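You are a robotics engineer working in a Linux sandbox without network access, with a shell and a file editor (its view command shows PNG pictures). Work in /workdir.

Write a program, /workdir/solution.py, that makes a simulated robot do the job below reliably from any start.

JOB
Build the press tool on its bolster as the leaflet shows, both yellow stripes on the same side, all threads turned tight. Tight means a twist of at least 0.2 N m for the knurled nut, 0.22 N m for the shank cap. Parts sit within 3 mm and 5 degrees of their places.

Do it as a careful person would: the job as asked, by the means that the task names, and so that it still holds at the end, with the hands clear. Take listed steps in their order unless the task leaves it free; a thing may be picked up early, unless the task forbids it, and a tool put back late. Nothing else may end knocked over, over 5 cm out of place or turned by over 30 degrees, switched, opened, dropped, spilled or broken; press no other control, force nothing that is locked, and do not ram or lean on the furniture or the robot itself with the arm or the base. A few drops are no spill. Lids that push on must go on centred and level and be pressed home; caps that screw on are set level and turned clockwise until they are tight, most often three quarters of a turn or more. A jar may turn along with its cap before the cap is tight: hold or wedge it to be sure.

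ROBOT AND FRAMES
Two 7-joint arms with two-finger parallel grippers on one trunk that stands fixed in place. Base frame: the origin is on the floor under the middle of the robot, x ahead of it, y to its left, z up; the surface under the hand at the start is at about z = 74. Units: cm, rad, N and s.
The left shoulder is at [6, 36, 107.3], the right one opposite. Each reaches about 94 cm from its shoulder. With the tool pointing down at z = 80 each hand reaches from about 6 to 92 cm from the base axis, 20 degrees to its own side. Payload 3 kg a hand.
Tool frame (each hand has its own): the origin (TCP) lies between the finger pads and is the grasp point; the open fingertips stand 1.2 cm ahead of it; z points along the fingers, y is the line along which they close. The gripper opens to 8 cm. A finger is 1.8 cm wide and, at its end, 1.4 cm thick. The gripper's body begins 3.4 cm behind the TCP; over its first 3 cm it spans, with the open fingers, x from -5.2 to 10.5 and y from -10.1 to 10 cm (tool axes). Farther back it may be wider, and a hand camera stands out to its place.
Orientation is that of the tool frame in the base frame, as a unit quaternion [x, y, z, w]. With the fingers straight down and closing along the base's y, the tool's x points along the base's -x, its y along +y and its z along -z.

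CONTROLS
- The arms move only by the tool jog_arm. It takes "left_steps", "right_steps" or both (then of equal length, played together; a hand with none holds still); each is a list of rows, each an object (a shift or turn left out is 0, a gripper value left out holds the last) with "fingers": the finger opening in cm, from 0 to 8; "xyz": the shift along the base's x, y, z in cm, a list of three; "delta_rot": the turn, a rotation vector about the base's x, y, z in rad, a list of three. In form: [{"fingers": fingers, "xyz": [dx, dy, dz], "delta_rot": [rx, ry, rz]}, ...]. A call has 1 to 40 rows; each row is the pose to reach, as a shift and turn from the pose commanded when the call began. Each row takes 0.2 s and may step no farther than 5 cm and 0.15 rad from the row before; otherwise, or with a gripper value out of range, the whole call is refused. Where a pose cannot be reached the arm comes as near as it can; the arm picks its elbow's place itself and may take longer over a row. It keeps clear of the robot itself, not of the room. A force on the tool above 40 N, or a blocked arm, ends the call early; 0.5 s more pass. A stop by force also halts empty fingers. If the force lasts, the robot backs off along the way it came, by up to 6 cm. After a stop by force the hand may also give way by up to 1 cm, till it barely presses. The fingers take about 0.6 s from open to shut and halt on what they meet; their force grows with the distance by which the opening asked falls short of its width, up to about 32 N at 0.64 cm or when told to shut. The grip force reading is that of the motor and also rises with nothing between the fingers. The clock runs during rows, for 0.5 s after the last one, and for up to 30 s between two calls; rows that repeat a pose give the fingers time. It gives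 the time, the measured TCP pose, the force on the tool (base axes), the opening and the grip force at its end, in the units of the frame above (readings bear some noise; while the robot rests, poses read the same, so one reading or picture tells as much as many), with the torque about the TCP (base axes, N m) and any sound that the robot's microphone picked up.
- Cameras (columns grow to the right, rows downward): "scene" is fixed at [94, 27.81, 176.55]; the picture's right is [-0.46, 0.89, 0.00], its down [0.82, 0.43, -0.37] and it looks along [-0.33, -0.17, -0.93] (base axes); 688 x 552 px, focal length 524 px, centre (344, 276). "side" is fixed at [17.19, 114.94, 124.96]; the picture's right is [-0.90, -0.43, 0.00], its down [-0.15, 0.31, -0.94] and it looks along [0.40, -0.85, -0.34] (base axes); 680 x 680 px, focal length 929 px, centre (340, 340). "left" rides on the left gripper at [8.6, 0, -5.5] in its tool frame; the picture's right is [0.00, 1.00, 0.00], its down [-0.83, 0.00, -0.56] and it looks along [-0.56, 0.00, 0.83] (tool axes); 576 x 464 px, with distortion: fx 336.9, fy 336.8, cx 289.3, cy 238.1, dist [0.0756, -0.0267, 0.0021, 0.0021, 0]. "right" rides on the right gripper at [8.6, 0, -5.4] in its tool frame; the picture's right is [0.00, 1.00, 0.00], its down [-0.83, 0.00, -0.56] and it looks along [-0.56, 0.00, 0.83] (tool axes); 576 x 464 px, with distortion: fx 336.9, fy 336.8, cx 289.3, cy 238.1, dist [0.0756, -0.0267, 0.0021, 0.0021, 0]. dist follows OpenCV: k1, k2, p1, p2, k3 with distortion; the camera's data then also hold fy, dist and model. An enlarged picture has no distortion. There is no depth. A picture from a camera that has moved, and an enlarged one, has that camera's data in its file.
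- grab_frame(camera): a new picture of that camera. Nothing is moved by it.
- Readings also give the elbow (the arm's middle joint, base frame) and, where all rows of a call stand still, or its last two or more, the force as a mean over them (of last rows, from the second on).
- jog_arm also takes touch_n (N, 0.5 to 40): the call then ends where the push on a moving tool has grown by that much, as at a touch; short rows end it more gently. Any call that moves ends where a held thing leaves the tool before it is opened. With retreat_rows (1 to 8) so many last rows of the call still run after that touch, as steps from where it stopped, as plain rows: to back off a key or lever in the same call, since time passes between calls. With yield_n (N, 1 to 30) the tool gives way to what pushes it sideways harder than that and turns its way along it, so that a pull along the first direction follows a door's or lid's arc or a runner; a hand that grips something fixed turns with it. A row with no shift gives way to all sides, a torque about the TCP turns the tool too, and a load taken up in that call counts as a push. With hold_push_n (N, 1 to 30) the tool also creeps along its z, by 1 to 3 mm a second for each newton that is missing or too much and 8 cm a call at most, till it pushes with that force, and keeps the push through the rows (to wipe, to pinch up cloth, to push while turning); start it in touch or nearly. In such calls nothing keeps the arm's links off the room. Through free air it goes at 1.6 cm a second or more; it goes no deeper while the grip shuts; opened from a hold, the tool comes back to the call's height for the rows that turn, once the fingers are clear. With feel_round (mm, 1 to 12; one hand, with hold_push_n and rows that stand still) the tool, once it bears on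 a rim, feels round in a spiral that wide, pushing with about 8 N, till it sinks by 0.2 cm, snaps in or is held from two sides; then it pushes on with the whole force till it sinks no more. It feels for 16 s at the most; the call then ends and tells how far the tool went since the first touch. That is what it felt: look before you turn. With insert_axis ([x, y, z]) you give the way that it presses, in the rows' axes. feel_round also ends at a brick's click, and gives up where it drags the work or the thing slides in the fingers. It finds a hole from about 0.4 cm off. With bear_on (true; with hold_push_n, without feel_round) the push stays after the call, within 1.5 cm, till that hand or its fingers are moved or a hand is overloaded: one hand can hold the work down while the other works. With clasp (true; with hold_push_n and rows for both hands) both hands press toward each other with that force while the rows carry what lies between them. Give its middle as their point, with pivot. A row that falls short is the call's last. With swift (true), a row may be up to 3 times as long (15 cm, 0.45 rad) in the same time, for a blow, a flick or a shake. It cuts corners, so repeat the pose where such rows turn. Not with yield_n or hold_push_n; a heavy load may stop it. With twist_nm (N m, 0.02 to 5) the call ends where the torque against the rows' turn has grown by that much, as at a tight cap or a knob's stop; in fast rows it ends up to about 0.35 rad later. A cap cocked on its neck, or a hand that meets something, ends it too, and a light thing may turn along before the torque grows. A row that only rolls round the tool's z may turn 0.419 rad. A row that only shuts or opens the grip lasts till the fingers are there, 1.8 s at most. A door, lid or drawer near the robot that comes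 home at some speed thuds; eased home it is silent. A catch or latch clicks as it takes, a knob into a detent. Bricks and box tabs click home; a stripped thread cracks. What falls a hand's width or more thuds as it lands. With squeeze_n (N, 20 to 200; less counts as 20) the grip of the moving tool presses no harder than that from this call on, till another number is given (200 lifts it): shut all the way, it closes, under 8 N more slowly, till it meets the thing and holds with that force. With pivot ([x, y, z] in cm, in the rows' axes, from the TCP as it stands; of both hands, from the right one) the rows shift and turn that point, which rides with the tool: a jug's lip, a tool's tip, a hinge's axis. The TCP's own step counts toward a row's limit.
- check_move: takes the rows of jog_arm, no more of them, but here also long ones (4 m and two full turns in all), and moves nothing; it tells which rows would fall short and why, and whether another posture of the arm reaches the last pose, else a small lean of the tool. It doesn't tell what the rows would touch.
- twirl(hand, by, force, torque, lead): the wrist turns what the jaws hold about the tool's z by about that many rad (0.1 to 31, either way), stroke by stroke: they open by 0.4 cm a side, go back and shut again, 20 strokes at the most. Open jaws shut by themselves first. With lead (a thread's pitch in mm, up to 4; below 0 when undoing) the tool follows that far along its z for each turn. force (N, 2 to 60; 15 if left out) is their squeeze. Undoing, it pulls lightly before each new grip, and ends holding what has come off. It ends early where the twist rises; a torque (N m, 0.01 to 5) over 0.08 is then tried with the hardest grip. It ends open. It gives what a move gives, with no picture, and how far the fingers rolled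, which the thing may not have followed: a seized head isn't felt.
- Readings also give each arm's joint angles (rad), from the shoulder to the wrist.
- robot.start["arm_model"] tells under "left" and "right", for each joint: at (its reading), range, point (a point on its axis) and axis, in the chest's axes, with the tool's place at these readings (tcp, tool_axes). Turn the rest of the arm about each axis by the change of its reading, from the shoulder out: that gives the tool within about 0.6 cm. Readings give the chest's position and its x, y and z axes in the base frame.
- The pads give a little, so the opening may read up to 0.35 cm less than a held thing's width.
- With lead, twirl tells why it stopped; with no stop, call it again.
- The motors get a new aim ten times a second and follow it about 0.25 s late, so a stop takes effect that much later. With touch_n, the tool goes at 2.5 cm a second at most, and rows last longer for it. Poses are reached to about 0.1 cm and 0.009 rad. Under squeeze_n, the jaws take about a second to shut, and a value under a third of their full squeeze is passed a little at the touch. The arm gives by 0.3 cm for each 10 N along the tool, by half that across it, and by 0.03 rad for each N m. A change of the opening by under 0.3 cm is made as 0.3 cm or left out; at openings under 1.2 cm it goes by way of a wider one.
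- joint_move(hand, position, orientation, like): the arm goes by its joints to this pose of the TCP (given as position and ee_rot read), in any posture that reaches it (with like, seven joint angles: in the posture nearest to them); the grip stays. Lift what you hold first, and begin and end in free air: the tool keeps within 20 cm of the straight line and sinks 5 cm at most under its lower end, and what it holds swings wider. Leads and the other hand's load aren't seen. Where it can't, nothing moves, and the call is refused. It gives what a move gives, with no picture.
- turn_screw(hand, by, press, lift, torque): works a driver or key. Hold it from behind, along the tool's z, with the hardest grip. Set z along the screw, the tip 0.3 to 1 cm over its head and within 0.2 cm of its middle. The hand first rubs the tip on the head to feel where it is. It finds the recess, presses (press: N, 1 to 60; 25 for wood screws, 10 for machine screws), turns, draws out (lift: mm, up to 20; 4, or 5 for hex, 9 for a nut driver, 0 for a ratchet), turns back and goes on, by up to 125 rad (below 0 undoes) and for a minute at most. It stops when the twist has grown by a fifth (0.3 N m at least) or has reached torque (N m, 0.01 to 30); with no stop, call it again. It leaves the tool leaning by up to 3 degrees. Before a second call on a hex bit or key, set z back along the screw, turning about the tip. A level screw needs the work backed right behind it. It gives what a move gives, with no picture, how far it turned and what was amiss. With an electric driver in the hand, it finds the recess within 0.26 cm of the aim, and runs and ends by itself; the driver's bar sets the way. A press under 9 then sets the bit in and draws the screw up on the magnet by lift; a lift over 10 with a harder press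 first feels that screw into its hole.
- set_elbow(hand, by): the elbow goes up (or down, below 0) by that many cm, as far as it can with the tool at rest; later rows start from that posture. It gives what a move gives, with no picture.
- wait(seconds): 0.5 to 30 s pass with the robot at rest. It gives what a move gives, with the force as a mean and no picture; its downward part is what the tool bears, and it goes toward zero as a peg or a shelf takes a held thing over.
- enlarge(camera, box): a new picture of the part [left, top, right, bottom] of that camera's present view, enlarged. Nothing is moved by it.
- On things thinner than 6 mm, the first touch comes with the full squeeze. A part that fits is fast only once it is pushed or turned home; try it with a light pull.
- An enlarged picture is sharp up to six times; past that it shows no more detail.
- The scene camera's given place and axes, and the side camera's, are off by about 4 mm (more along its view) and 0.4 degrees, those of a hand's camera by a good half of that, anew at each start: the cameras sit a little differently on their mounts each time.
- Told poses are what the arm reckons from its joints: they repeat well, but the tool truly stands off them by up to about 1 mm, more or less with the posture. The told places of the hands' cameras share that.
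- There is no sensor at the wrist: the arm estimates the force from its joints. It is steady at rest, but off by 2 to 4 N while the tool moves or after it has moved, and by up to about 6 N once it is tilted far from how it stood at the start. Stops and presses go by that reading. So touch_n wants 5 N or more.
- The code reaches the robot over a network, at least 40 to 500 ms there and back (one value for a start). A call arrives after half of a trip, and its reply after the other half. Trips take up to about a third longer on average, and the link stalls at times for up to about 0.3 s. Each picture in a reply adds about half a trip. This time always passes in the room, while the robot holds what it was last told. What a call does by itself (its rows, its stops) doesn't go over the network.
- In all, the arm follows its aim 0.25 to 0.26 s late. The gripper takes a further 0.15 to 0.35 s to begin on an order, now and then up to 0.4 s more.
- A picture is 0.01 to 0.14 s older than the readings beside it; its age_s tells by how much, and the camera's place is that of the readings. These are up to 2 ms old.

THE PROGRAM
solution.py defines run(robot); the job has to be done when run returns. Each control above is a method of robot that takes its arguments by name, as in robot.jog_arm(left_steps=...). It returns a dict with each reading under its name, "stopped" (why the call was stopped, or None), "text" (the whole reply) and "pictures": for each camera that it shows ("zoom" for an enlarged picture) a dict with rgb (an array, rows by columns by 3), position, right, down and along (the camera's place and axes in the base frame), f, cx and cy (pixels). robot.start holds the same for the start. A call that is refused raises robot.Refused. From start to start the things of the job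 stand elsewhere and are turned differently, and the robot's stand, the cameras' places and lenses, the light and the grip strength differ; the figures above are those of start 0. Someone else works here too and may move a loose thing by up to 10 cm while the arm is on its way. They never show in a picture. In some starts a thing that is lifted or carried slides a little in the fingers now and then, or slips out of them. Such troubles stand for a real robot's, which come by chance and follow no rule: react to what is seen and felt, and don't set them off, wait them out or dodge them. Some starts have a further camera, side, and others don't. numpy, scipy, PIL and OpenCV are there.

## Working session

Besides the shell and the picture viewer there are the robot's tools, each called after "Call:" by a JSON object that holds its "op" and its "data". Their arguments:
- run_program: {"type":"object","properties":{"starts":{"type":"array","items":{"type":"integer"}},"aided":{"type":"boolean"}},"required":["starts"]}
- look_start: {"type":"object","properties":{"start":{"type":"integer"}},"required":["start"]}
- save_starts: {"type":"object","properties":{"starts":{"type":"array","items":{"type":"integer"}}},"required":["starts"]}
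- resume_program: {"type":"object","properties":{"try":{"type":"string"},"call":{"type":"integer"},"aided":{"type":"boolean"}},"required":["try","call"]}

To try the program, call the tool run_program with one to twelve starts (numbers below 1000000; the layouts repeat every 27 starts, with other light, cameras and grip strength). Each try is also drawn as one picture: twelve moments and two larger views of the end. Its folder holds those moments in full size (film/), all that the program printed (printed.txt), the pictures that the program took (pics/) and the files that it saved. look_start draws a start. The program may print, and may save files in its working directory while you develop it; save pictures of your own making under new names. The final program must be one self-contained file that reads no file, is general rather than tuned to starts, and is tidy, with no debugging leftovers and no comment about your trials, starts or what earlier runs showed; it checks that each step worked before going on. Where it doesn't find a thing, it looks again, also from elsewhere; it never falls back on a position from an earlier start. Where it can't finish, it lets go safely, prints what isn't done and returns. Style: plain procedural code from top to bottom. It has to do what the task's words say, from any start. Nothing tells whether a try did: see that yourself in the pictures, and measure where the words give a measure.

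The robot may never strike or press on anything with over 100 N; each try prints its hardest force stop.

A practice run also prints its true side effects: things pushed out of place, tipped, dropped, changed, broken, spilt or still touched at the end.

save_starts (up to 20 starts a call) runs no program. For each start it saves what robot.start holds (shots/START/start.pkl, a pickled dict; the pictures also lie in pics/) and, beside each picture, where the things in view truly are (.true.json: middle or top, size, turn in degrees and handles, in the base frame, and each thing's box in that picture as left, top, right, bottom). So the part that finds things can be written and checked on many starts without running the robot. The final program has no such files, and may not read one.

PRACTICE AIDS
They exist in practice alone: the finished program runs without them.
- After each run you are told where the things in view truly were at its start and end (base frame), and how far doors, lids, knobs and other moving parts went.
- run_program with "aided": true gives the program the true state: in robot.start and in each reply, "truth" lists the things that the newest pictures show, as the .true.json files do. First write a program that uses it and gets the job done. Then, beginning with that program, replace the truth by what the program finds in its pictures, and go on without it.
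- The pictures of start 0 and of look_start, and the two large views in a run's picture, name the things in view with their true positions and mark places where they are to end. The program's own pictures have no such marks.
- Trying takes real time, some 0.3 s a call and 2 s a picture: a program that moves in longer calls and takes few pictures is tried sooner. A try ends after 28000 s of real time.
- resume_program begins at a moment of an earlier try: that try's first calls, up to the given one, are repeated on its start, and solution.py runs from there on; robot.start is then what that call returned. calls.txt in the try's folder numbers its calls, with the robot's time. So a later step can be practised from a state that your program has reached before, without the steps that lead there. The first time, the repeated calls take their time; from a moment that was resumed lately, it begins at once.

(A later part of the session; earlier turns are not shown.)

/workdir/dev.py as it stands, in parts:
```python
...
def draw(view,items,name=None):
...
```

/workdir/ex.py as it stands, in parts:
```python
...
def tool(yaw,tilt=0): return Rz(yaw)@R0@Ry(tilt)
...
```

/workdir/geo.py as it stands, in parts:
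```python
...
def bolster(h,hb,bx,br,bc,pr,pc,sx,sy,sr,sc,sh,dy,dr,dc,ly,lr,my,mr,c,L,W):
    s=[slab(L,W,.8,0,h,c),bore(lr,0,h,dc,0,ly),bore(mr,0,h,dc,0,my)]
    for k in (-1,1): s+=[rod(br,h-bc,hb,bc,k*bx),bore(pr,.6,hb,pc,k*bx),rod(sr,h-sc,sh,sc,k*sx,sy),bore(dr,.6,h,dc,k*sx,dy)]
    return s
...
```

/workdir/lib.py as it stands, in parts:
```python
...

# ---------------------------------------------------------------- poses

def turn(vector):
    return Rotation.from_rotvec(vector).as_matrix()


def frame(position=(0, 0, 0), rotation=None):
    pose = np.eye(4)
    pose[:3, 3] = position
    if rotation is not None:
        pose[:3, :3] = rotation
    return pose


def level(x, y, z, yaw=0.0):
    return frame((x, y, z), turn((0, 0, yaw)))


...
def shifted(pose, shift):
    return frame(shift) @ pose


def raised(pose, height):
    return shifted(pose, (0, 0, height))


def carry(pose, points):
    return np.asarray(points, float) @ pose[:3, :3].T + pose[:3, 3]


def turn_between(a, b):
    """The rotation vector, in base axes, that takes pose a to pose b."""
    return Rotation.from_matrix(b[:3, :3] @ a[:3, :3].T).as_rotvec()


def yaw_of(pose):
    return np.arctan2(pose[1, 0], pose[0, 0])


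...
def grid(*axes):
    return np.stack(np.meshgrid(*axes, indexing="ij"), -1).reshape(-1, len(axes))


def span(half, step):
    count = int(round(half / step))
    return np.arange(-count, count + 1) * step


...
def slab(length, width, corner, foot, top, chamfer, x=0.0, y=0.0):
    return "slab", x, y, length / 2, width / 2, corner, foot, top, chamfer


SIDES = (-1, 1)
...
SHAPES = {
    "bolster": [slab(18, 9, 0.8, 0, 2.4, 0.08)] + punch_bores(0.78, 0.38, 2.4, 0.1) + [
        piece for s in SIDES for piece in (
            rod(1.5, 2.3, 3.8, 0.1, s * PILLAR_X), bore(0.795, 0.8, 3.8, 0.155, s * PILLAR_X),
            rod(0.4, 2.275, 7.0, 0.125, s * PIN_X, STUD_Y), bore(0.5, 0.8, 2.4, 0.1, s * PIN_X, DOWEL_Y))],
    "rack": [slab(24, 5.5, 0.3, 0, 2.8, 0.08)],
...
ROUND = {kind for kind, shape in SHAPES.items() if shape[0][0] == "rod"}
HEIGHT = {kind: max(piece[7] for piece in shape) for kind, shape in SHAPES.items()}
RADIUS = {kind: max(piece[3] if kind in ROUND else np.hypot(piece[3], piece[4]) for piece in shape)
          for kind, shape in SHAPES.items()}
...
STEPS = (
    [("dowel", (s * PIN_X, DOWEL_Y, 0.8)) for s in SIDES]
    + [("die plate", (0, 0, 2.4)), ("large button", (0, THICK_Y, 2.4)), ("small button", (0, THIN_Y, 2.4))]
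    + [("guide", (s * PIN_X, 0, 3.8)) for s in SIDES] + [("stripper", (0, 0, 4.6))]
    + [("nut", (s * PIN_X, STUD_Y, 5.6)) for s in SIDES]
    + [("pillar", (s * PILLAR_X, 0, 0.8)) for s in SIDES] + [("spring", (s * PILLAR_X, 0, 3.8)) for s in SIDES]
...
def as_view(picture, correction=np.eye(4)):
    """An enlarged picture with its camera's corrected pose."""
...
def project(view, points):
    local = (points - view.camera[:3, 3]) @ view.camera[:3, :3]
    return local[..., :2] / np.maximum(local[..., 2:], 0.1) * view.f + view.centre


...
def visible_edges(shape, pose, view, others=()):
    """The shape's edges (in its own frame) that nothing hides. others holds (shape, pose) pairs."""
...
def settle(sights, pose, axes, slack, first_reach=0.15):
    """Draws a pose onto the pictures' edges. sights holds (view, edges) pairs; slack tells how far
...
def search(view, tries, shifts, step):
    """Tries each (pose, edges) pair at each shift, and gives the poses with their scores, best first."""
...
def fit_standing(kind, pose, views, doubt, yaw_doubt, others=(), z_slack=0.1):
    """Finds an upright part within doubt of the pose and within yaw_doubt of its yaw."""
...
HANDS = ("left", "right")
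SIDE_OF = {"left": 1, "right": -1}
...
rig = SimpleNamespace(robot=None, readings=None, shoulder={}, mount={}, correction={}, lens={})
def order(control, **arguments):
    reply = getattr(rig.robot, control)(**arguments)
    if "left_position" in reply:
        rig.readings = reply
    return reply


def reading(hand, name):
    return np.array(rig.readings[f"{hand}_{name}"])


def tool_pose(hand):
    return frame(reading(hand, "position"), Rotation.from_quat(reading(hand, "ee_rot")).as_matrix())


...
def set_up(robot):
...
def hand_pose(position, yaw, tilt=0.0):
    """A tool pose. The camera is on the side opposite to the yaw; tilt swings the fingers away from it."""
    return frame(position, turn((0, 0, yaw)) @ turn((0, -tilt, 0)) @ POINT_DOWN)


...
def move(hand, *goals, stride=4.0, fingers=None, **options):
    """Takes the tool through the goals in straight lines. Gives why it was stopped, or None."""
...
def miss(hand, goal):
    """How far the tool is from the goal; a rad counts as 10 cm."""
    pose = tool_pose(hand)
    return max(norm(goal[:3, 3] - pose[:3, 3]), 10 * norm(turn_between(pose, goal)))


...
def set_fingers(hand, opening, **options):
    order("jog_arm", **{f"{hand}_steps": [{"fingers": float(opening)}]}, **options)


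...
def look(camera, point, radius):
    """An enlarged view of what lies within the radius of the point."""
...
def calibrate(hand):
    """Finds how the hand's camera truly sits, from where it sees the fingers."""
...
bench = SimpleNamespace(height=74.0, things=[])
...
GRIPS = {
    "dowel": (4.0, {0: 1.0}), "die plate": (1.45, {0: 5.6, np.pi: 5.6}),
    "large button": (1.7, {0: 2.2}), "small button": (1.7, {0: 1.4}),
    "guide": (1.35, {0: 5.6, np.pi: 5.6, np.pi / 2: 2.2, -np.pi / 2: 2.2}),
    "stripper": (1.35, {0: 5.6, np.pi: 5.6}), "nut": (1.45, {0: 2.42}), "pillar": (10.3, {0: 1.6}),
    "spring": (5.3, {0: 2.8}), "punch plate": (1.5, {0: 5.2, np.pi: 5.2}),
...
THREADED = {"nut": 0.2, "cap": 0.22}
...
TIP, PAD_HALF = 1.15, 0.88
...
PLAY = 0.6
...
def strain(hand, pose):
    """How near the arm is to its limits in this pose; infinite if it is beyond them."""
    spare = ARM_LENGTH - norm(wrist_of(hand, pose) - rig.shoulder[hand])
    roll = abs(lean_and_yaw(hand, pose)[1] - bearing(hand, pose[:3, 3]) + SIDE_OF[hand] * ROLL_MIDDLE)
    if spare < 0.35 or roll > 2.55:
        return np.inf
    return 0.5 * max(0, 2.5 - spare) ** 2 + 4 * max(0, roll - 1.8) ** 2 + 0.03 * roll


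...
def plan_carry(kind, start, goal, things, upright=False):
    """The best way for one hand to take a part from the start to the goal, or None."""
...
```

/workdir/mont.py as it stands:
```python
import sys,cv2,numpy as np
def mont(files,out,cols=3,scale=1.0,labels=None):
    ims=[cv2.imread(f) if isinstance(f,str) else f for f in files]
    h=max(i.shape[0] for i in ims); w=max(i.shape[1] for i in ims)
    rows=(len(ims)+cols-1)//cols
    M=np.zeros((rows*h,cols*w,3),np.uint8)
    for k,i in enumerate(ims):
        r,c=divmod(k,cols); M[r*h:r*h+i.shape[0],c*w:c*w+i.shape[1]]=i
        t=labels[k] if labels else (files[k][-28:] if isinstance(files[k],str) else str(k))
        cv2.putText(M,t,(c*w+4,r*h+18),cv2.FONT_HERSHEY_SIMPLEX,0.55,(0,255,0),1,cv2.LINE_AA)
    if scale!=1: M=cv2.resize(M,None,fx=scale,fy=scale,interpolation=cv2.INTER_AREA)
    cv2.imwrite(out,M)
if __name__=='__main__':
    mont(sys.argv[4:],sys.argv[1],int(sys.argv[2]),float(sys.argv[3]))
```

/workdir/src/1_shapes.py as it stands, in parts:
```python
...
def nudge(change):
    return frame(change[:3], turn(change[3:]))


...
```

```bash
cd /workdir && python3 - <<'E'
s=open('src/6_plan.py').read()
s=s.replace("roll > 2.55","roll > 2.7")
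open('src/6_plan.py','w').write(s)
E
cat > src/7_handle.py <<'E'


# ---------------------------------------------------------------- handling the parts

# How far over its place a part first meets what it goes on or into.
ENTRY = {"dowel": 1.6, "die plate": 4.6, "large button": 1.4, "small button": 1.4, "guide": 3.2, "stripper": 2.4,
         "nut": 1.4, "pillar": 3.0, "spring": 8.4, "punch plate": 3.4, "thick punch": 7.0, "thin punch": 7.0, "cap": 2.0}
# How far over its place the fingers have to let it go.
LET_GO = {"large button": 0.9, "small button": 0.9}
TOUCH = 7.0


def at_height(pose, z):
    return raised(pose, z - pose[2, 3])


def ceiling():
    return max(thing.pose[2, 3] + HEIGHT[thing.kind] for thing in bench.things)


def others_than(thing):
    return [other for other in bench.things if other is not thing]


def fly(hand, goal, hanging=TIP, fingers=None):
    """Goes up, across over all that stands on the bench, and down to the goal."""
    here, safe = tool_pose(hand), ceiling() + hanging + 2.5
    if here[2, 3] < safe - 0.5:
        stopped = move(hand, at_height(here, safe), stride=2.5)
        if stopped:
            return stopped
    return move(hand, at_height(goal, max(safe, goal[2, 3])), fingers=fingers) or (
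        goal[2, 3] < safe and move(hand, goal, stride=2.5))


def park(hand):
    rest = hand_pose((36, 62 * SIDE_OF[hand], 102), 0.7 * SIDE_OF[hand])
    if miss(hand, rest) > 2:
        fly(hand, rest)


def use(hand):
    """Gets the other hand out of the way."""
    park(HANDS[hand == "left"])


def finger_shapes(hand, tool):
    half = reading(hand, "gripper_width") / 2
    return [([slab(1.9, 1.5, 0.01, -0.7, TIP + 0.05, 0, 0, side * (half + 0.72)),
              slab(2.2, 2.2, 0.01, -3.4, -0.6, 0, 0, side * (half + 1.75))], tool) for side in SIDES]


def shapes_near(pose, things, reach=22):
    return [(SHAPES[thing.kind], thing.pose) for thing in things if norm(thing.pose[:2, 3] - pose[:2, 3]) < reach]


def look_at(hand, kind, pose, margin):
    return look(hand, carry(pose, (0, 0, HEIGHT[kind] / 2)), max(RADIUS[kind], 0.4 * HEIGHT[kind]) + margin)


def sight(hand, thing, doubt):
    """Measures where a standing thing is. Tells whether it is there."""
    view = look_at(hand, thing.kind, thing.pose, doubt + 0.3)
    others = shapes_near(thing.pose, others_than(thing)) + finger_shapes(hand, view.tool)
    pose, support = fit_standing(thing.kind, thing.pose, [view], doubt, min(0.15, doubt / 8), others, z_slack=0.02)
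    note("sight", thing.kind, pose, thing.pose, support, view)  #D
    if support > 0.4:
        thing.pose = level(*pose[:2, 3], thing.pose[2, 3], yaw_of(pose))
    return support > 0.4


def sight_assembly(hand, held=(), doubt=0.5):
    """Measures where the bolster and the parts on it are. Tells whether they are there."""
    base = bench.bolster.pose
    view = look(hand, carry(base, (0, 0, 4)), 9)
    built = [thing for thing in bench.things if thing.done]
    shapes = [(SHAPES[thing.kind], thing.pose) for thing in built]
    hiding = shapes_near(base, [thing for thing in bench.things if not thing.done]) + finger_shapes(hand, view.tool)
    hiding += [(SHAPES[kind], view.tool @ pose) for kind, pose in held]
    points, directions = [], []
    for shape, pose in shapes:
        edges = visible_edges(shape, pose, view, hiding + [other for other in shapes if other[1] is not pose])
        points.append(carry(inv(base) @ pose, edges[0]))
        directions.append(edges[1] @ (inv(base) @ pose)[:3, :3].T)
    edges = np.vstack(points), np.vstack(directions)
    tries = [(base @ level(0, 0, 0, yaw), edges) for yaw in span(doubt / 12, 0.012)]
    found = search(view, tries, grid(span(doubt, 0.08), span(doubt, 0.08), [0]), 0.08)[0][1]
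    for reach in (0.15, 0.1):
        found, support = settle([(view, edges)], found, frame(found[:3, 3]), [1, 1, 0.05, 0.002, 0.002, 0.1], reach)
    note("assembly", "bolster", found, base, support, view, edges)  #D
    if support > 0.4:
        found = level(*found[:3, 3], yaw_of(found))
        for thing in built:
            thing.pose = found @ inv(base) @ thing.pose
    return support > 0.4


def sight_held(hand, kind, held):
    """Measures how a part lies in the fingers."""
    view = look_at(hand, kind, tool_pose(hand) @ held, 0.5)
    fingers = finger_shapes(hand, view.tool)
    pose = view.tool @ held
    for reach in (0.2, 0.1):
        edges = visible_edges(SHAPES[kind], pose, view, fingers)
        pose, support = settle([(view, edges)], pose, view.tool, [0.2, 0.03, 0.2, 0.01, 0.05, 0.01], reach)
    note("held", kind, pose, view.tool @ held, support, view, edges)  #D
    return inv(view.tool) @ pose


def take(thing, plan):
    """Picks a thing up as planned. Gives its pose in the tool's frame, or None."""
    hand, grip = plan.hand, inv(thing.pose) @ plan.take
    use(hand)
    fly(hand, at_height(plan.take, max(ceiling() + TIP + 2.5, plan.take[2, 3] + 6)), fingers=8)
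    if not sight(hand, thing, 1.5):
        return None
    move(hand, at_height(thing.pose @ grip, tool_pose(hand)[2, 3]), fingers=min(8, plan.width + 2 * PLAY))
    over = at_height(thing.pose @ grip, thing.pose[2, 3] + HEIGHT[thing.kind] + TIP + 1.0)
    if move(hand, over, touch_n=TOUCH) or not sight(hand, thing, 0.4):
        return None
    if move(hand, thing.pose @ grip, stride=0.5, touch_n=TOUCH):
        return None
    held = inv(tool_pose(hand)) @ thing.pose
    set_fingers(hand, 0)
    rep(hand, "gripped %s %s" % (thing.kind, miss(hand, thing.pose @ grip)))  #D
    held = shifted(held, (0, -carry(held, (0, 0, grip[2, 3]))[1], 0))
    bench.things.remove(thing)
    move(hand, raised(tool_pose(hand), 3), stride=0.6)
    rep(hand, "lifted")  #D
    return held


def tool_for(kind, goal, held, like):
    """The tool pose that brings the held part to the goal; a round part keeps the tool's yaw like the given one."""
    if kind in ROUND:
        goal = goal @ level(0, 0, 0, yaw_of(inv(goal) @ like @ held))
    return goal @ inv(held)


def line_up(hand, kind, held, goal):
    """Corrects the tool until the held part's foot is over the goal."""
    for _ in range(4):
        move(hand, goal, stride=1.0)
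        corners = [(0, 0, 0)] if kind in ROUND else [(side * 0.7 * RADIUS[kind], 0, 0) for side in SIDES]
        error = carry(tool_pose(hand) @ held, corners) - carry(goal @ held, corners)
        log("   line up", error[:, :2].ravel())  #D
        if norm(error[:, :2], axis=1).max() < 0.055:
            break
        goal_turn = frame(tool_pose(hand)[:3, 3], goal[:3, :3])
E
cat > build.py <<'E'
import glob,sys,re
src=''.join(open(f).read() for f in sorted(glob.glob('/workdir/src/[0-9]*.py')))
dbg=open('/workdir/dbg.py').read()
i=src.rindex('\n\n# ------',0,src.index('def turn('))
open('/workdir/lib.py','w').write(src+'\n\n'+dbg)
if len(sys.argv)>1:
    if sys.argv[1]=='final': out=''.join(l for l in src.splitlines(True) if not l.rstrip().endswith('#D'))
    else: out=src+'\n\n'+dbg+''.join('\n\n'+open(f).read() for f in sys.argv[1:] if f!='debug')
    open('/workdir/solution.py','w').write(out)
E
cat > dbg.py <<'E'
# ---- dev hooks
import time as _time
np.set_printoptions(precision=3,suppress=True,linewidth=200)
_N=[0]; _T0=_time.time()
def log(*a): print(*a,flush=True)
def rep(h,tag=''):
    r=rig.readings; log(tag,h[0],'t',r['t'],'p',r[h+'_position'],'F',r[h+'_contact_force'],'Tz',r[h+'_ft_torque'][2],'w',r[h+'_gripper_width'],r[h+'_grasp_force'],'|',' '.join(l for l in r['text'].split('\n') if not l.startswith(('left','right','chest','t:')))[:260].replace('; the commanded pose now lies on the row\'s line, as far along as the tool got','').replace('the force on the tool changed by as much as was asked','TOUCH'))
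def p6(T): return np.r_[T[:3,3],np.degrees(Rotation.from_matrix(T[:3,:3]).as_rotvec())].round(2)
def note(what,kind,pose,before,support,view,edges=None):
    _N[0]+=1; log('[%d] %s %s'%(_N[0],what,kind),np.r_[pose[:3,3],np.degrees(yaw_of(pose))].round(2),'d',np.r_[pose[:3,3]-before[:3,3],np.degrees(turn_between(before,pose))].round(2),'q %.2f'%support,'rt %.0f'%(_time.time()-_T0))
    im=view.rgb[:,:,::-1].copy()
    if edges is None: edges=visible_edges(SHAPES[kind],pose,view)
    if len(edges[0]):
        for u in project(view,carry(pose,edges[0])):
            if np.abs(u).max()<3000: cv2.circle(im,tuple(int(v) for v in u*16),16,(0,0,255),-1,cv2.LINE_AA,4)
    cv2.imwrite('n%03d.jpg'%_N[0],im)
E
cat > e2.py <<'E'
NAME={'die set bolster':'bolster','guide pillar':'pillar','dowel pin':'dowel','strip guide':'guide','urethane spring':'spring','die plate':'die plate','stripper plate':'stripper','punch plate':'punch plate','small die button':'small button','large die button':'large button','thin punch':'thin punch','thick punch':'thick punch'}
import pickle
def from_truth(things):
    bench.things=[SimpleNamespace(kind=NAME[t['name']],pose=level(*t['centre'][:2],t['foot_top_z'][0],np.radians(t['yaw'])),done=False) for t in things]
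    p=[t.pose for t in bench.things if t.kind=='thick punch'][0]
    bench.things.append(SimpleNamespace(kind='rack',pose=p@level(-10,0,-.8),done=False))
    bench.bolster=[t for t in bench.things if t.kind=='bolster'][0]; bench.bolster.done=True
def refresh():
    T=[(NAME[t['name']],level(*t['centre'][:2],t['foot_top_z'][0],np.radians(t['yaw']))) for t in order('grab_frame',camera='scene')['truth']]
    return T
def save(tag): 
    pickle.dump((bench.__dict__,{k:v for k,v in rig.__dict__.items() if k!='robot'}),open('/workdir/state_%s.pkl'%tag,'wb')); log('SAVED',tag,'t',rig.readings['t'])
def load(robot,tag):
    b,r=pickle.load(open('/workdir/state_%s.pkl'%tag,'rb')); bench.__dict__.update(b); rig.__dict__.update(r); rig.robot=robot; order('wait',seconds=.5)
def bring(kind,at):
    seat=bench.bolster.pose@level(*at); goal=raised(seat,LET_GO.get(kind,0))
    for k in range(3):
        plans=[(plan_carry(kind,t.pose,goal,others_than(t),kind in THREADED),t) for t in bench.things if t.kind==kind and not t.done]
        plan,th=min(plans,key=lambda x:x[0].cost if x[0] else 1e9); h=plan.hand
        log('==',kind,h,'tilt %.0f cost %.1f'%(np.degrees(plan.tilt),plan.cost))
        held=take(th,plan)
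        if held is not None: break
        move(h,at_height(tool_pose(h),92)); park(h)
        T=[T for k,T in refresh() if k==kind]; th.pose=min(T,key=lambda T:norm(T[:3,3]-th.pose[:3,3])); log('moved to',p6(th.pose))
    hang=GRIPS[kind][0]+.5
    fly(h,raised(tool_for(kind,seat,held,plan.put),ENTRY[kind]+2),hang); rep(h,'hover')
    held=sight_held(h,kind,held); sight_assembly(h,[(kind,held)])
    seat=bench.bolster.pose@level(*at); g=tool_for(kind,seat,held,plan.put)
    line_up(h,kind,held,raised(g,ENTRY[kind]+.5))
    move(h,raised(g,LET_GO.get(kind,0)-.25),stride=.5,touch_n=TOUCH); rep(h,'down'); log('   over seat',(tool_pose(h)@held)[:3,3]-seat[:3,3])
    th.pose=seat; th.done=True; bench.things.append(th)
    return h,held,g,plan,th
def leave(h,plan):
    set_fingers(h,min(8,plan.width+2*PLAY)); move(h,raised(tool_pose(h),5),stride=1)
def press(h,g,n=30,tag=''):
    r=order('jog_arm',**{h+'_steps':[{}]*12},hold_push_n=n); rep(h,'press '+tag); log('   over seat',tool_pose(h)[:3,3]-g[:3,3])
E
cat > e3.py <<'E'
def run(robot):
    set_up(robot); from_truth(robot.start['truth'])
    v=as_view(robot.start['pictures']['scene'])
    for k,u,z in (('nut',(331,249),1.3),('nut',(433,574),1.3),('cap',(205,193),2.6)):
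        d=v.camera[:3,:3]@np.r_[(np.array(u)/1.6-v.centre)/v.f,1]; P=v.camera[:3,3]+d*(74+z-v.camera[2,3])/d[2]; log(k,P)
        bench.things.append(SimpleNamespace(kind=k,pose=level(P[0],P[1],74),done=False))
    for h in HANDS: log('cal',calibrate(h),p6(rig.correction[h]))
    for kind,at in STEPS[:8]:
        if kind=='die plate':
            th=[t for t in bench.things if t.kind==kind][0]; log(plan_carry(kind,th.pose,bench.bolster.pose@level(*at),others_than(th)))
        h,held,g,plan,th=bring(kind,at)
        if kind=='dowel': press(h,g,25); sight_held(h,kind,held)
        leave(h,plan)
        if 'button' in kind:
            sight(h,th,.3); set_fingers(h,0); top=at_height(tool_pose(h),th.pose[2,3]+1.4+TIP)
            move(h,raised(top,-.1),stride=.5,touch_n=TOUCH); rep(h,'touch'); log('   over seat',tool_pose(h)[:3,3]-top[:3,3]); press(h,top,30); move(h,raised(top,5))
        sight(h,th,.3)
    save('a')
E
python3 build.py e2.py e3.py
```

```text
(no output)
```

Call:
{"op": "run_program", "data": {"starts": [5], "aided": true}}

```text
start 5: the program ran to its end; ended at 317 s after 200 calls; force stops 1, the hardest at 40 N; side effects: none; picture: runs/013_start5/film.png
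truly, at the start (base frame, cm): die set bolster middle [68.8, 6.5, 77.5], turned -89.0 degrees; guide pillar middle [79.1, 38.8, 80.5], turned -88.0 degrees; dowel pin middle [79.5, 30.0, 77.1], turned -88.0 degrees; strip guide middle [58.3, 20.9, 74.4], turned 89.0 degrees; urethane spring middle [57.2, -29.8, 76.5], turned 68.0 degrees; guide pillar middle [79.3, 34.3, 80.5], turned -88.0 degrees; dowel pin middle [79.6, 26.4, 77.1], turned -88.0 degrees; strip guide middle [67.1, 50.6, 74.4], turned 121.0 degrees; urethane spring middle [70.6, -8.2, 76.5], turned -172.0 degrees; die plate middle [54.0, 34.1, 74.7], turned 107.0 degrees; stripper plate middle [52.6, -9.2, 74.5], turned -141.0 degrees; punch plate middle [80.0, -15.0, 75.4], turned -85.0 degrees; small die button middle [72.0, 35.7, 74.7], turned -137.0 degrees; thin punch middle [79.8, 22.8, 78.7], turned -88.0 degrees; large die button middle [72.1, 43.5, 74.7], turned 94.0 degrees; thick punch middle [79.9, 18.8, 78.7], turned -88.0 degrees
truly, at the end (base frame, cm): die set bolster middle [68.8, 6.5, 77.5], turned -89.0 degrees; guide pillar middle [79.1, 38.8, 80.5], turned -88.0 degrees; dowel pin middle [67.1, 9.2, 77.4], turned -14.0 degrees; strip guide middle [68.7, 9.3, 78.2], turned -88.0 degrees; urethane spring middle [57.2, -29.8, 76.5], turned 68.0 degrees; guide pillar middle [79.3, 34.3, 80.5], turned -88.0 degrees; dowel pin middle [67.3, 3.8, 77.3], turned -49.0 degrees; strip guide middle [68.9, 3.8, 78.2], turned -88.0 degrees; urethane spring middle [70.6, -8.2, 76.5], turned -172.0 degrees; die plate middle [68.8, 6.5, 77.1], turned -88.0 degrees; stripper plate middle [68.8, 6.5, 79.2], turned -88.0 degrees; punch plate middle [80.0, -15.0, 75.4], turned -85.0 degrees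; small die button middle [67.6, 6.5, 78.0], turned 175.0 degrees; thin punch middle [79.8, 22.8, 78.7], turned -88.0 degrees; large die button middle [69.7, 6.6, 77.1], turned 62.0 degrees; thick punch middle [79.9, 18.8, 78.7], turned -88.0 degrees
 -0.02  0.03  0.93] q 0.92 rt 241
== guide left tilt 0 cost 2.7
[35] sight guide [ 67.15  50.63  74.01 121.1 ] d [ 0.05  0.03  0.01  0.04 -0.06  0.1 ] q 0.74 rt 246
[36] sight guide [ 67.12  50.61  74.03 121.11] d [-0.02 -0.03  0.03  0.07 -0.11  0.01] q 0.90 rt 251
gripped guide 0.08457830504729894 l t 258.8 p [67.17, 50.59, 75.34] F [-0.2, 0.3, 3.1] Tz 0.25 w 2.15 31.8 | stops so far: 1, the hardest at 40 N
lifted l t 260.5 p [67.09, 50.63, 78.32] F [-0.6, 0.6, -0.7] Tz 0.07 w 2.15 31.7 | stops so far: 1, the hardest at 40 N
hover l t 270.6 p [68.84, 3.62, 84.34] F [-1.3, -0.1, 0.7] Tz 0.06 w 2.15 32.1 | stops so far: 1, the hardest at 40 N
[37] held guide [ 68.87   3.65  83.   -88.38] d [-0.01 -0.    0.01  0.11  0.13  0.13] q 0.91 rt 268
[38] assembly bolster [ 68.76   6.46  74.02 -88.61] d [-0.03  0.05  0.07 -0.1  -0.08  0.12] q 0.70 rt 269
   line up [ 0.017  0.026 -0.008  0.025]
down l t 275.0 p [68.89, 3.76, 79.99] F [1.3, 0.2, 1.9] Tz 0.27 w 2.15 31.8 | stops so far: 1, the hardest at 40 N stopped in row 9 (left hand): TOUCH
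   over seat [ 0.082 -0.011  0.835]
[39] sight guide [ 68.89   3.82  77.81 -87.93] d [ 0.07  0.06 -0.    0.01 -0.05  0.68] q 0.88 rt 286
== stripper right tilt 0 cost 1.3
[40] sight stripper [  52.54   -9.39   73.99 -141.13] d [-0.06 -0.19 -0.01 -0.06  0.07 -0.13] q 0.90 rt 293
[41] sight stripper [  52.57   -9.37   73.97 -141.11] d [ 0.04  0.01 -0.03 -0.1   0.07  0.02] q 0.89 rt 297
gripped stripper 0.08348465535320092 r t 301.6 p [52.59, -9.37, 75.4] F [-0.4, -1.0, -1.5] Tz 0.12 w 5.58 32.2 | stops so far: 1, the hardest at 40 N
lifted r t 303.3 p [52.53, -9.39, 78.34] F [-0.4, -0.7, -4.9] Tz -0.02 w 5.58 31.4 | stops so far: 1, the hardest at 40 N
hover r t 308.5 p [68.85, 6.51, 84.49] F [-0.6, 0.2, -2.7] Tz 0.01 w 5.58 32.2 | stops so far: 1, the hardest at 40 N
[42] held stripper [ 68.7    6.55  82.8  -88.19] d [-0.11  0.12 -0.2   2.35  1.4   0.54] q 0.28 rt 311
[43] assembly bolster [ 68.77   6.33  73.95 -88.44] d [ 0.01 -0.13 -0.07 -0.03  0.05  0.17] q 0.61 rt 311
   line up [-0.091 -0.008 -0.058 -0.007]
   line up [ 0.067 -0.019  0.046 -0.019]
   line up [-0.033 -0.059 -0.054 -0.059]
   line up [ 0.063 -0.023  0.07  -0.023]
down r t 314.3 p [68.86, 6.41, 82.67] F [-1.1, -0.6, -3.3] Tz 0.01 w 5.58 32.3 | stops so far: 1, the hardest at 40 N stopped in row 3 (right hand): TOUCH
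   over seat [0.024 0.104 2.519]
[44] sight stripper [ 68.85   6.38  78.59 -88.39] d [0.08 0.04 0.05 0.19 0.51 0.05] q 0.74 rt 322
SAVED a t 317.1
```

```bash
cd /workdir && cut -c1-200 runs/013_start5/printed.txt | head -120
```

```text
nut [ 63.948 -23.981  75.3  ]
nut [83.413  5.076 75.3  ]
cap [ 67.422 -37.522  76.6  ]
cal 0.9277975894969014 [-0.14  0.11  0.15  0.07  0.11 -0.14]
cal 0.896065268131268 [-0.21 -0.07 -0.31  0.13  0.02  0.08]
== dowel left tilt 0 cost 0.7
[1] sight dowel [ 79.52  29.97  74.8  -88.  ] d [ 0.02 -0.03  0.   -0.01 -0.02  0.  ] q 0.74 rt 16
[2] sight dowel [ 79.52  29.99  74.82 -88.  ] d [-0.01  0.02  0.02 -0.03 -0.07  0.  ] q 0.66 rt 20
gripped dowel 0.0670416483013443 l t 29.2 p [79.57, 29.97, 78.76] F [-0.4, 0.5, 2.6] Tz 0.07 w 0.92 32.2 | 
lifted l t 30.9 p [79.5, 29.97, 81.77] F [0.4, 1.7, -1.7] Tz -0.19 w 0.92 32.0 | 
hover l t 37.0 p [67.23, 9.11, 82.37] F [-1.3, -0.9, 1.1] Tz 0.05 w 0.92 31.7 | 
[3] held dowel [ 67.23   9.09  78.32 -18.71] d [ 0.04  0.01 -0.13 -0.52  0.76  0.  ] q 0.76 rt 31
[4] assembly bolster [ 68.81   6.5   74.03 -88.57] d [ 0.01 -0.    0.03 -0.04  0.    0.43] q 0.86 rt 32
   line up [ 0.002 -0.01 ]
down l t 40.3 p [67.1, 9.14, 79.85] F [0.4, -0.1, -4.8] Tz 0.06 w 0.92 32.0 | stopped in row 4 (left hand): TOUCH
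   over seat [0.004 0.028 0.969]
press  l t 43.4 p [67.23, 9.12, 79.03] F [-7.6, 3.2, 23.1] Tz 0.05 w 0.92 31.9 | 
   over seat [ 0.136 -0.005  0.149]
[5] held dowel [ 67.08   9.15  74.96 -19.01] d [-0.24 -0.04 -0.05 -1.07  4.64 -0.  ] q 0.44 rt 40
[6] sight dowel [ 67.46   9.23  74.85 -88.57] d [ 0.31  0.08  0.02  0.1  -0.03 -0.  ] q 0.48 rt 44
== dowel left tilt 0 cost 0.8
[7] sight dowel [ 79.69  26.37  74.81 -88.  ] d [ 0.09 -0.03  0.01  0.01 -0.04  0.  ] q 0.77 rt 47
[8] sight dowel [ 79.68  26.36  74.82 -88.  ] d [-0.01 -0.01  0.02 -0.04 -0.07  0.  ] q 0.65 rt 50
gripped dowel 0.08585808334297819 l t 61.3 p [79.65, 26.43, 78.83] F [0.2, 0.1, 2.4] Tz 0.21 w 0.92 32.1 | 
lifted l t 63.0 p [79.64, 26.39, 81.77] F [0.8, 0.2, -0.6] Tz 0.02 w 0.92 32.5 | 
hover l t 68.6 p [67.14, 3.66, 82.46] F [-0.8, 0.1, 1.7] Tz 0.16 w 0.92 31.6 | 
[9] held dowel [ 67.2    3.66  78.36 -48.22] d [-0.01 -0.03 -0.06 -0.23  0.77  0.01] q 0.60 rt 60
[10] assembly bolster [ 68.8    6.53  74.   -88.47] d [-0.02  0.03 -0.03  0.05  0.05  0.1 ] q 0.83 rt 61
   line up [0.018 0.023]
down l t 71.9 p [67.2, 3.77, 80.2] F [0.3, -0.6, 3.1] Tz 0.22 w 0.92 32.1 | stopped in row 4 (left hand): TOUCH
   over seat [ 0.058 -0.054  1.322]
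press  l t 75.0 p [67.35, 3.72, 78.97] F [-6.8, 2.7, 23.7] Tz 0.18 w 0.92 32.0 | 
   over seat [ 0.191 -0.099  0.092]
[11] held dowel [ 67.26   3.78  74.95 -48.76] d [-0.24  0.11  0.08  1.51  3.61  0.03] q 0.35 rt 70
[12] sight dowel [ 67.62   3.67  74.82 -88.47] d [ 0.35 -0.12  0.02  0.03 -0.05 -0.  ] q 0.51 rt 74
namespace(hand='left', width=5.6, take=array([[ 0.292, -0.956,  0.   , 54.   ],
       [-0.956, -0.292,  0.   , 34.1  ],
       [ 0.   ,  0.   , -1.   , 75.45 ],
       [ 0.   ,  0.   ,  0.   ,  1.   ]]), put=array([[-0.027,  1.   ,  0.   , 68.795],
       [ 1.   ,  0.027,  0.   ,  6.527],
       [ 0.   ,  0.   , -1.   , 77.847],
       [ 0.   ,  0.   ,  0.   ,  1.   ]]), goal=array([[ 0.027,  1.   ,  0.   , 68.795],
       [-1.   ,  0.027,  0.   ,  6.527],
       [ 0.   ,  0.   ,  1.   , 76.397],
       [ 0.   ,  0.   ,  0.   ,  1.   ]]), tilt=np.float64(0.0), cost=np.float64(6.04821908748114))
== die plate left tilt 0 cost 6.0
[13] sight die plate [ 54.03  34.06  74.02 107.15] d [ 0.03 -0.04  0.02  0.05  0.01  0.15] q 0.87 rt 78
[14] sight die plate [ 54.02  34.05  74.02 107.19] d [-0.01 -0.02  0.02 -0.05 -0.04  0.04] q 0.81 rt 83
gripped die plate 0.11768165389461922 l t 96.0 p [53.98, 34.04, 75.56] F [-1.1, -0.2, 2.4] Tz 0.27 w 5.58 32.4 | 
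lifted l t 97.7 p [54.01, 34.1, 78.48] F [-0.1, 1.1, -3.7] Tz -0.03 w 5.58 31.9 | 
hover l t 107.5 p [68.84, 6.53, 84.67] F [-1.5, 0.6, -2.5] Tz -0.11 w 5.58 32.1 | 
[15] held die plate [ 68.9    6.31  82.85 -87.55] d [ 0.05 -0.26 -0.24 -3.17 -0.71  0.86] q 0.29 rt 104
[16] assembly bolster [ 68.81   6.5   74.04 -88.55] d [ 0.02 -0.03  0.04  0.01 -0.05 -0.07] q 0.63 rt 106
   line up [-0.11   0.009 -0.143  0.008]
   line up [0.05  0.029 0.017 0.028]
   line up [0.04  0.059 0.071 0.06 ]
   line up [ 0.008 -0.124 -0.026 -0.124]
down l t 113.8 p [68.8, 6.52, 81.28] F [2.1, 0.3, -4.8] Tz -0.05 w 5.58 31.5 | stopped in row 6 (left hand): TOUCH
   over seat [ 0.015 -0.151  3.043]
[17] sight die plate [ 68.85   6.51  76.42 -88.58] d [ 0.04  0.02 -0.02 -0.13  0.   -0.04] q 0.74 rt 116
== large button left tilt 0 cost 2.2
[18] sight large button [72.14 43.5  74.02 94.  ] d [ 0.04  0.    0.02 -0.04 -0.03  0.  ] q 0.69 rt 119
[19] sight large button [72.07 43.51 74.04 94.  ] d [-0.07  0.01  0.04  0.02 -0.02 -0.  ] q 0.66 rt 124
gripped large button 0.08178433594768472 l t 131.9 p [72.09, 43.56, 75.76] F [-1.1, 1.3, 2.1] Tz -0.03 w 2.11 32.3 | 
lifted l t 133.6 p [72.09, 43.57, 78.74] F [0.7, -0.1, -0.7] Tz -0.08 w 2.11 31.7 | 
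hover l t 139.5 p [69.77, 6.46, 81.69] F [0.2, 0.4, 0.7] Tz 0.14 w 2.11 31.8 | 
[20] held large button [69.74  6.49 79.8  61.35] d [-0.02  0.03 -0.02  0.44  0.31  0.  ] q 0.64 rt 134
[21] assembly bolster [ 68.81   6.52  74.02 -88.6 ] d [-0.01  0.02 -0.02  0.03 -0.11 -0.06] q 0.73 rt 135
   line up [0.001 0.029]
down l t 142.7 p [69.67, 6.53, 79.39] F [-0.3, 0.8, 3.4] Tz 0.36 w 2.11 32.3 | stopped in row 3 (left hand): TOUCH
   over seat [-0.064  0.036  1.272]
[22] sight large button [ 69.4    6.91  76.42 -88.6 ] d [-0.31  0.37 -0.    0.01 -0.   -0.  ] q 0.23 rt 143
touch l t 150.3 p [69.77, 6.45, 80.28] F [-0.1, 0.7, 2.3] Tz 0.0 w 0.0 24.0 | stopped in row 11 (left hand): TOUCH
   over seat [0.08  0.    1.314]
press  l t 152.8 p [69.75, 6.45, 79.04] F [-1.2, 0.6, 2.6] Tz 0.11 w 0.99 0.1 | stops so far: 1, the hardest at 40 N stopped in row 10 (left hand): the force on the tool passed its limit at 40 N (the 
   over seat [0.06  0.    0.074]
[23] sight large button [ 69.79   6.51  76.44 -88.6 ] d [ 0.08 -0.03  0.03 -0.1  -0.09 -0.  ] q 0.66 rt 157
== small button left tilt 0 cost 2.2
[24] sight small button [  72.06   35.71   74.02 -137.  ] d [ 0.06  0.01  0.02 -0.03  0.04  0.  ] q 0.60 rt 160
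[25] sight small button [  71.99   35.73   74.06 -137.  ] d [-0.07  0.02  0.06  0.05 -0.01 -0.  ] q 0.68 rt 165
gripped small button 0.07848360298918185 l t 170.2 p [72.0, 35.81, 75.71] F [-0.9, -0.2, 2.7] Tz 0.1 w 1.32 32.3 | stops so far: 1, the hardest at 40 N
lifted l t 171.9 p [71.93, 35.75, 78.67] F [0.1, 0.8, 0.1] Tz 0.03 w 1.32 31.9 | stops so far: 1, the hardest at 40 N
hover l t 177.6 p [67.56, 6.43, 81.47] F [-0.2, 1.1, 0.7] Tz 0.11 w 1.32 31.8 | stops so far: 1, the hardest at 40 N
[26] held small button [  67.57    6.55   79.88 -178.99] d [-0.04  0.11  0.11  0.11  0.12  0.  ] q 0.65 rt 175
[27] assembly bolster [ 68.83   6.52  74.   -88.58] d [ 0.02  0.   -0.02 -0.02 -0.08  0.02] q 0.76 rt 175
   line up [0.058 0.005]
   line up [-0.059  0.043]
   line up [0.04  0.022]
down l t 182.4 p [67.67, 6.33, 79.49] F [1.0, 1.3, 1.4] Tz 0.23 w 1.32 31.9 | stops so far: 1, the hardest at 40 N stopped in row 3 (left hand): TOUCH
   over seat [ 0.005 -0.071  1.492]
[28] sight small button [ 67.69   6.47  76.41 -88.58] d [ 0.07 -0.02  0.01 -0.    0.03 -0.  ] q 0.24 rt 184
touch l t 190.0 p [67.72, 6.36, 80.23] F [0.3, 0.1, 2.8] Tz 0.13 w 0.0 22.5 | stops so far: 1, the hardest at 40 N stopped in row 11 (left hand): TOUCH
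   over seat [ 0.06  -0.09   1.281]
press  l t 193.1 p [68.0, 6.25, 80.13] F [-4.9, 2.6, 30.0] Tz 0.08 w 0.0 23.4 | stops so far: 1, the hardest at 40 N
   over seat [ 0.34  -0.2    1.181]
[29] sight small button [ 67.94   6.15  76.4  -88.58] d [ 0.32 -0.34  0.    0.02 -0.01 -0.  ] q 0.22 rt 200
== guide right tilt 0 cost 2.7
[30] sight guide [58.51 20.79 73.98 88.47] d [ 0.21 -0.11 -0.02  0.   -0.1  -0.53] q 0.83 rt 207
[31] sight guide [58.49 20.82 73.96 88.55] d [-0.02  0.03 -0.04 -0.02 -0.18  0.08] q 0.83 rt 212
gripped guide 0.07221935340737651 r t 219.2 p [58.5, 20.89, 75.35] F [-0.6, -0.7, -1.7] Tz 0.1 w 2.15 32.0 | stops so far: 1, the hardest at 40 N
lifted r t 220.8 p [58.53, 20.81, 78.34] F [0.0, 0.4, -1.3] Tz 0.04 w 2.15 32.0 | stops so far: 1, the hardest at 40 N
hover r t 230.1 p [68.7, 9.25, 84.36] F [0.4, -0.4, -2.2] Tz 0.11 w 2.15 32.5 | stops so far: 1, the hardest at 40 N
[32] held guide [ 68.73   9.24  82.93 -88.95] d [ 0.03  0.    0.01 -0.19  0.13  0.04] q 0.91 rt 227
[33] assembly bolster [ 68.79   6.41  73.95 -88.73] d [-0.04 -0.11 -0.05 -0.19 -0.02 -0.15] q 0.70 rt 228
   line up [ 0.072 -0.067  0.06  -0.067]
   line up [-0.035  0.055 -0.013  0.055]
   line up [-0.002  0.011 -0.022  0.011]
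down r t 235.9 p [68.7, 9.12, 79.96] F [0.5, 1.3, 0.7] Tz -0.03 w 2.15 31.9 | stops so far: 1, the hardest at 40 N stopped in row 8 (right hand): TOUCH
   over seat [0.044 0.02  0.85 ]
[34] sight guide [ 68.7    9.14  77.76 -87.81] d [-0.03  0.03  0.   -0.02  0.03  0.93] q 0.92 rt 241
== guide left tilt 0 cost 2.7
[35] sight guide [ 67.15  50.63  74.01 121.1 ] d [ 0.05  0.03  0.01  0.04 -0.06  0.1 ] q 0.74 rt 246
[36] sight guide [ 67.12  50.61  74.03 121.11] d [-0.02 -0.03  0.03  0.07 -0.11  0.01] q 0.90 rt 251
gripped guide 0.08457830504729894 l t 258.8 p [67.17, 50.59, 75.34] F [-0.2, 0.3, 3.1] Tz 0.25 w 2.15 31.8 | stops so far: 1, the hardest at 40 N
lifted l t 260.5 p [67.09, 50.63, 78.32] F [-0.6, 0.6, -0.7] Tz 0.07 w 2.15 31.7 | stops so far: 1, the hardest at 40 N
hover l t 270.6 p [68.84, 3.62, 84.34] F [-1.3, -0.1, 0.7] Tz 0.06 w 2.15 32.1 | stops so far: 1, the hardest at 40 N
[37] held guide [ 68.87   3.65  83.   -88.38] d [-0.01 -0.    0.01  0.11  0.13  0.13] q 0.91 rt 268
[38] assembly bolster [ 68.76   6.46  74.02 -88.61] d [-0.03  0.05  0.07 -0.1  -0.08  0.12] q 0.70 rt 269
   line up [ 0.017  0.026 -0.008  0.025]
down l t 275.0 p [68.89, 3.76, 79.99] F [1.3, 0.2, 1.9] Tz 0.27 w 2.15 31.8 | stops so far: 1, the hardest at 40 N stopped in row 9 (left hand): TOUCH
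```

```bash
cd /workdir/runs/013_start5; python3 ../../mont.py ../../v/a.png 4 0.66 n005.jpg n006.jpg n015.jpg n016.jpg n020.jpg n021.jpg n022.jpg n026.jpg n028.jpg n029.jpg n042.jpg n043.jpg
```

```text
(no output)
```

View /workdir/v/a.png

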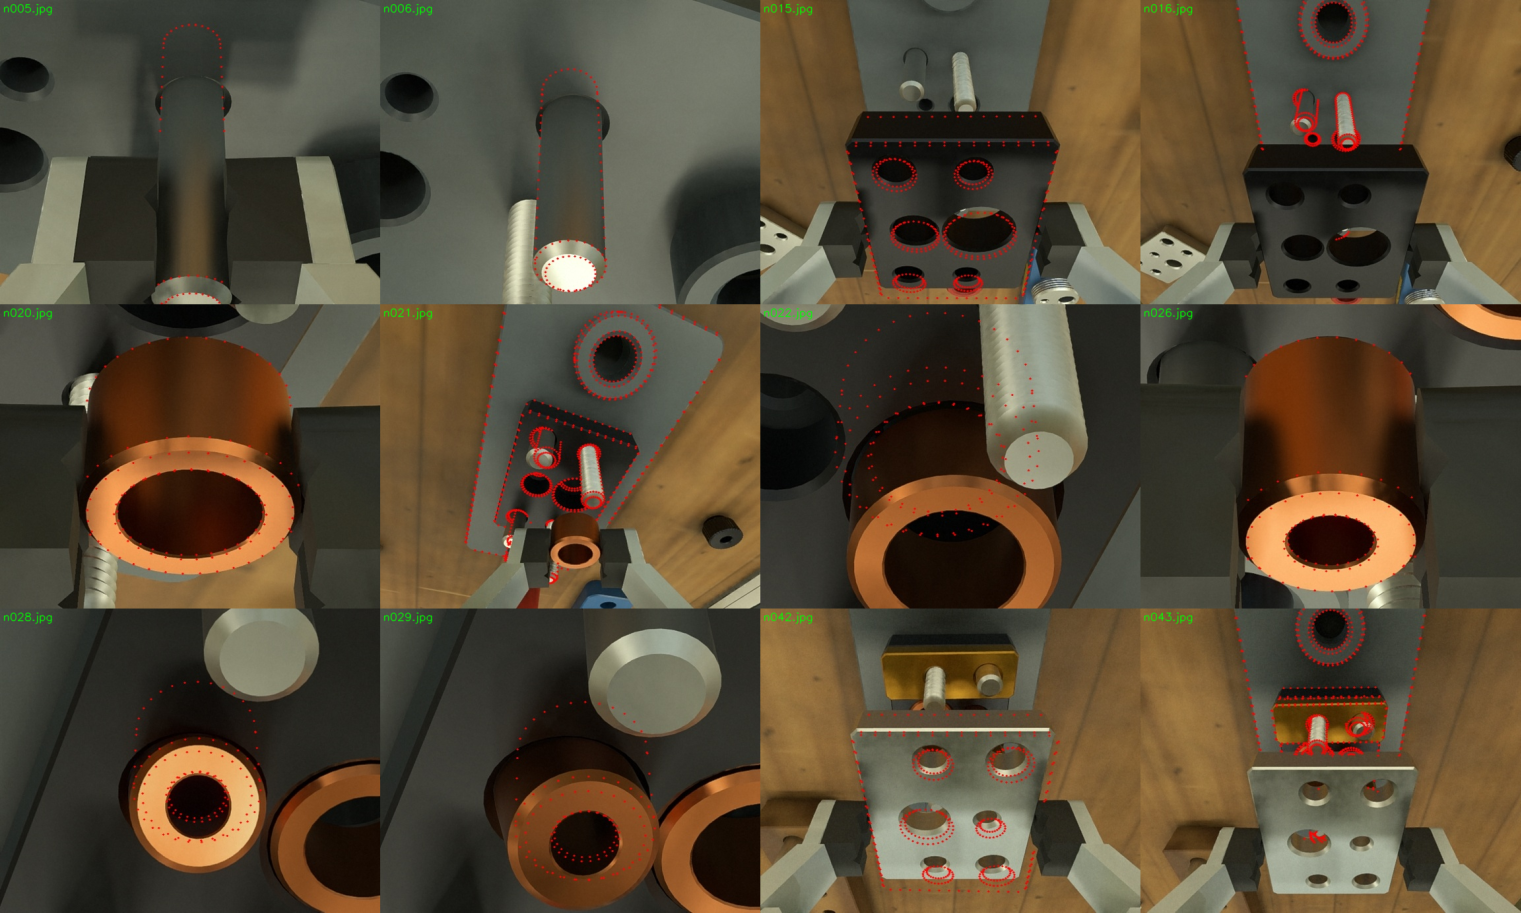

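```bash
cd /workdir && ls runs/013_start5/pics | head -80 | tr '\n' ' '; cat runs/013_start5/pics/$(ls runs/013_start5/pics | grep zoom.json | sed -n 23p)
```

```text
000_left.json 000_left.png 000_right.json 000_right.png 000_scene.json 000_scene.png 000_side.json 000_side.png 003_zoom.json 003_zoom.png 004_zoom.json 004_zoom.png 008_zoom.json 008_zoom.png 009_zoom.json 009_zoom.png 012_zoom.json 012_zoom.png 013_zoom.json 013_zoom.png 017_zoom.json 017_zoom.png 018_zoom.json 018_zoom.png 022_zoom.json 022_zoom.png 026_zoom.json 026_zoom.png 035_zoom.json 035_zoom.png 036_zoom.json 036_zoom.png 041_zoom.json 041_zoom.png 044_zoom.json 044_zoom.png 048_zoom.json 048_zoom.png 052_zoom.json 052_zoom.png 061_zoom.json 061_zoom.png 062_zoom.json 062_zoom.png 067_zoom.json 067_zoom.png 070_zoom.json 070_zoom.png 074_zoom.json 074_zoom.png 079_zoom.json 079_zoom.png 089_zoom.json 089_zoom.png 090_zoom.json 090_zoom.png 100_zoom.json 100_zoom.png 103_zoom.json 103_zoom.png 107_zoom.json 107_zoom.png 116_zoom.json 116_zoom.png 117_zoom.json 117_zoom.png 123_zoom.json 123_zoom.png 129_zoom.json 129_zoom.png 132_zoom.json 132_zoom.png 136_zoom.json 136_zoom.png 144_zoom.json 144_zoom.png 145_zoom.json 145_zoom.png 153_zoom.json 153_zoom.png {"position": [68.5, 15.19, 89.92], "right": [0.9995, 0.0303, 0.0085], "down": [0.0202, -0.8266, 0.5623], "along": [0.0239, -0.5619, -0.8268], "f": 441.0, "cx": 282.6, "cy": 174.0, "age_s": 0.032}
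```

```bash
cd /workdir && df -h . | tail -1; du -sh runs; cat >> dev.py <<'E'
def load_view(run,n,hand):
    j=json.load(open(f'/workdir/runs/{run}/pics/{n:03d}_zoom.json')); j['rgb']=cv2.imread(f'/workdir/runs/{run}/pics/{n:03d}_zoom.png')[:,:,::-1].copy()
    v=as_view(j,rig.correction[hand]); v.tool=v.camera@inv(rig.mount[hand]@rig.correction[hand]); return v
def load_state(tag):
    b,r=pickle.load(open('/workdir/state_%s.pkl'%tag,'rb')); bench.__dict__.update(b); rig.__dict__.update(r)
E
python3 - <<'E'
from dev import *
from mont import mont
load_state('a'); ims=[]
v=load_view('013_start5',89,'left'); print(p6(v.tool))
for yaw in (0,np.pi):
  held=inv(hand_pose((0,0,1.56),yaw)); pose=v.tool@held
  ims.append(draw(v,[(SHAPES['die plate'],pose)]))
  R=[]
  for pitch in np.radians(np.arange(-10,11,2.5)):
    P=v.tool@nudge([0,0,0,0,pitch,0])@held
    for reach in (.2,.1):
        e=visible_edges(SHAPES['die plate'],P,v); P,q=settle([(v,e)],P,v.tool,[.2,.03,.2,.01,.05,.01],reach)
    R.append((q,P)); print(yaw,pitch,p6(inv(v.tool)@P@inv(held)),q)
  ims.append(draw(v,[(SHAPES['die plate'],max(R,key=lambda r:r[0])[1])]))
mont(ims,'v/a.png',2,1)
E
```

```text
/dev/vda        252G  2.0G   80G   3% /
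418M	runs
[ 68.838   6.56   84.634 125.116 128.956   0.615]
0 -0.17453292519943295 [ 0.065 -0.011  0.074  0.689 -5.924  0.527] 0.4110441259259458
0 -0.1308996938995747 [ 0.064 -0.014  0.078  0.797 -5.842  0.615] 0.41286467064271654
0 -0.08726646259971647 [ 0.061 -0.009  0.087  0.541 -5.711  0.408] 0.4065680459759164
0 -0.04363323129985824 [-0.009  0.021  0.237 -0.489 -2.565 -0.579] 0.4923252619053459
0 0.0 [-0.128  0.012  0.291 -0.509 -1.281 -0.708] 0.3570733963645197
0 0.04363323129985824 [-0.107  0.024  0.282  0.055  1.458  0.452] 0.4562733234222522
0 0.08726646259971647 [-0.12   0.033  0.209  0.081  2.953  0.602] 0.35897087825581164
0 0.1308996938995747 [ 0.065 -0.006  0.026  0.235  6.571 -0.511] 0.2751285658446825
0 0.17453292519943295 [-0.013 -0.002  0.051  0.747  7.35  -0.264] 0.2419660529942783
3.141592653589793 -0.17453292519943295 [ 0.075 -0.001 -0.094  0.206 -8.848  0.398] 0.2133047469848378
3.141592653589793 -0.1308996938995747 [ 0.013 -0.03  -0.058  0.479 -9.146  1.155] 0.21306325596021045
3.141592653589793 -0.08726646259971647 [-0.053  0.024  0.186  0.329 -3.808 -0.115] 0.26691659136090157
3.141592653589793 -0.04363323129985824 [-0.167  0.022  0.227 -0.553 -2.931 -0.659] 0.2618222248866461
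3.141592653589793 0.0 [-0.164  0.022  0.236 -0.585 -2.695 -0.661] 0.26012074402043583
3.141592653589793 0.04363323129985824 [-0.401 -0.005  0.298 -0.414 -0.832 -0.271] 0.2573809353318734
3.141592653589793 0.08726646259971647 [ 0.052  0.015 -0.033 -0.158  4.786 -0.51 ] 0.18861856703475652
3.141592653589793 0.1308996938995747 [ 0.076 -0.012 -0.035 -0.336  6.895 -0.149] 0.16994231694520046
3.141592653589793 0.17453292519943295 [ 0.043  0.021 -0.059 -0.398  8.374  0.287] 0.14499373814871142
```

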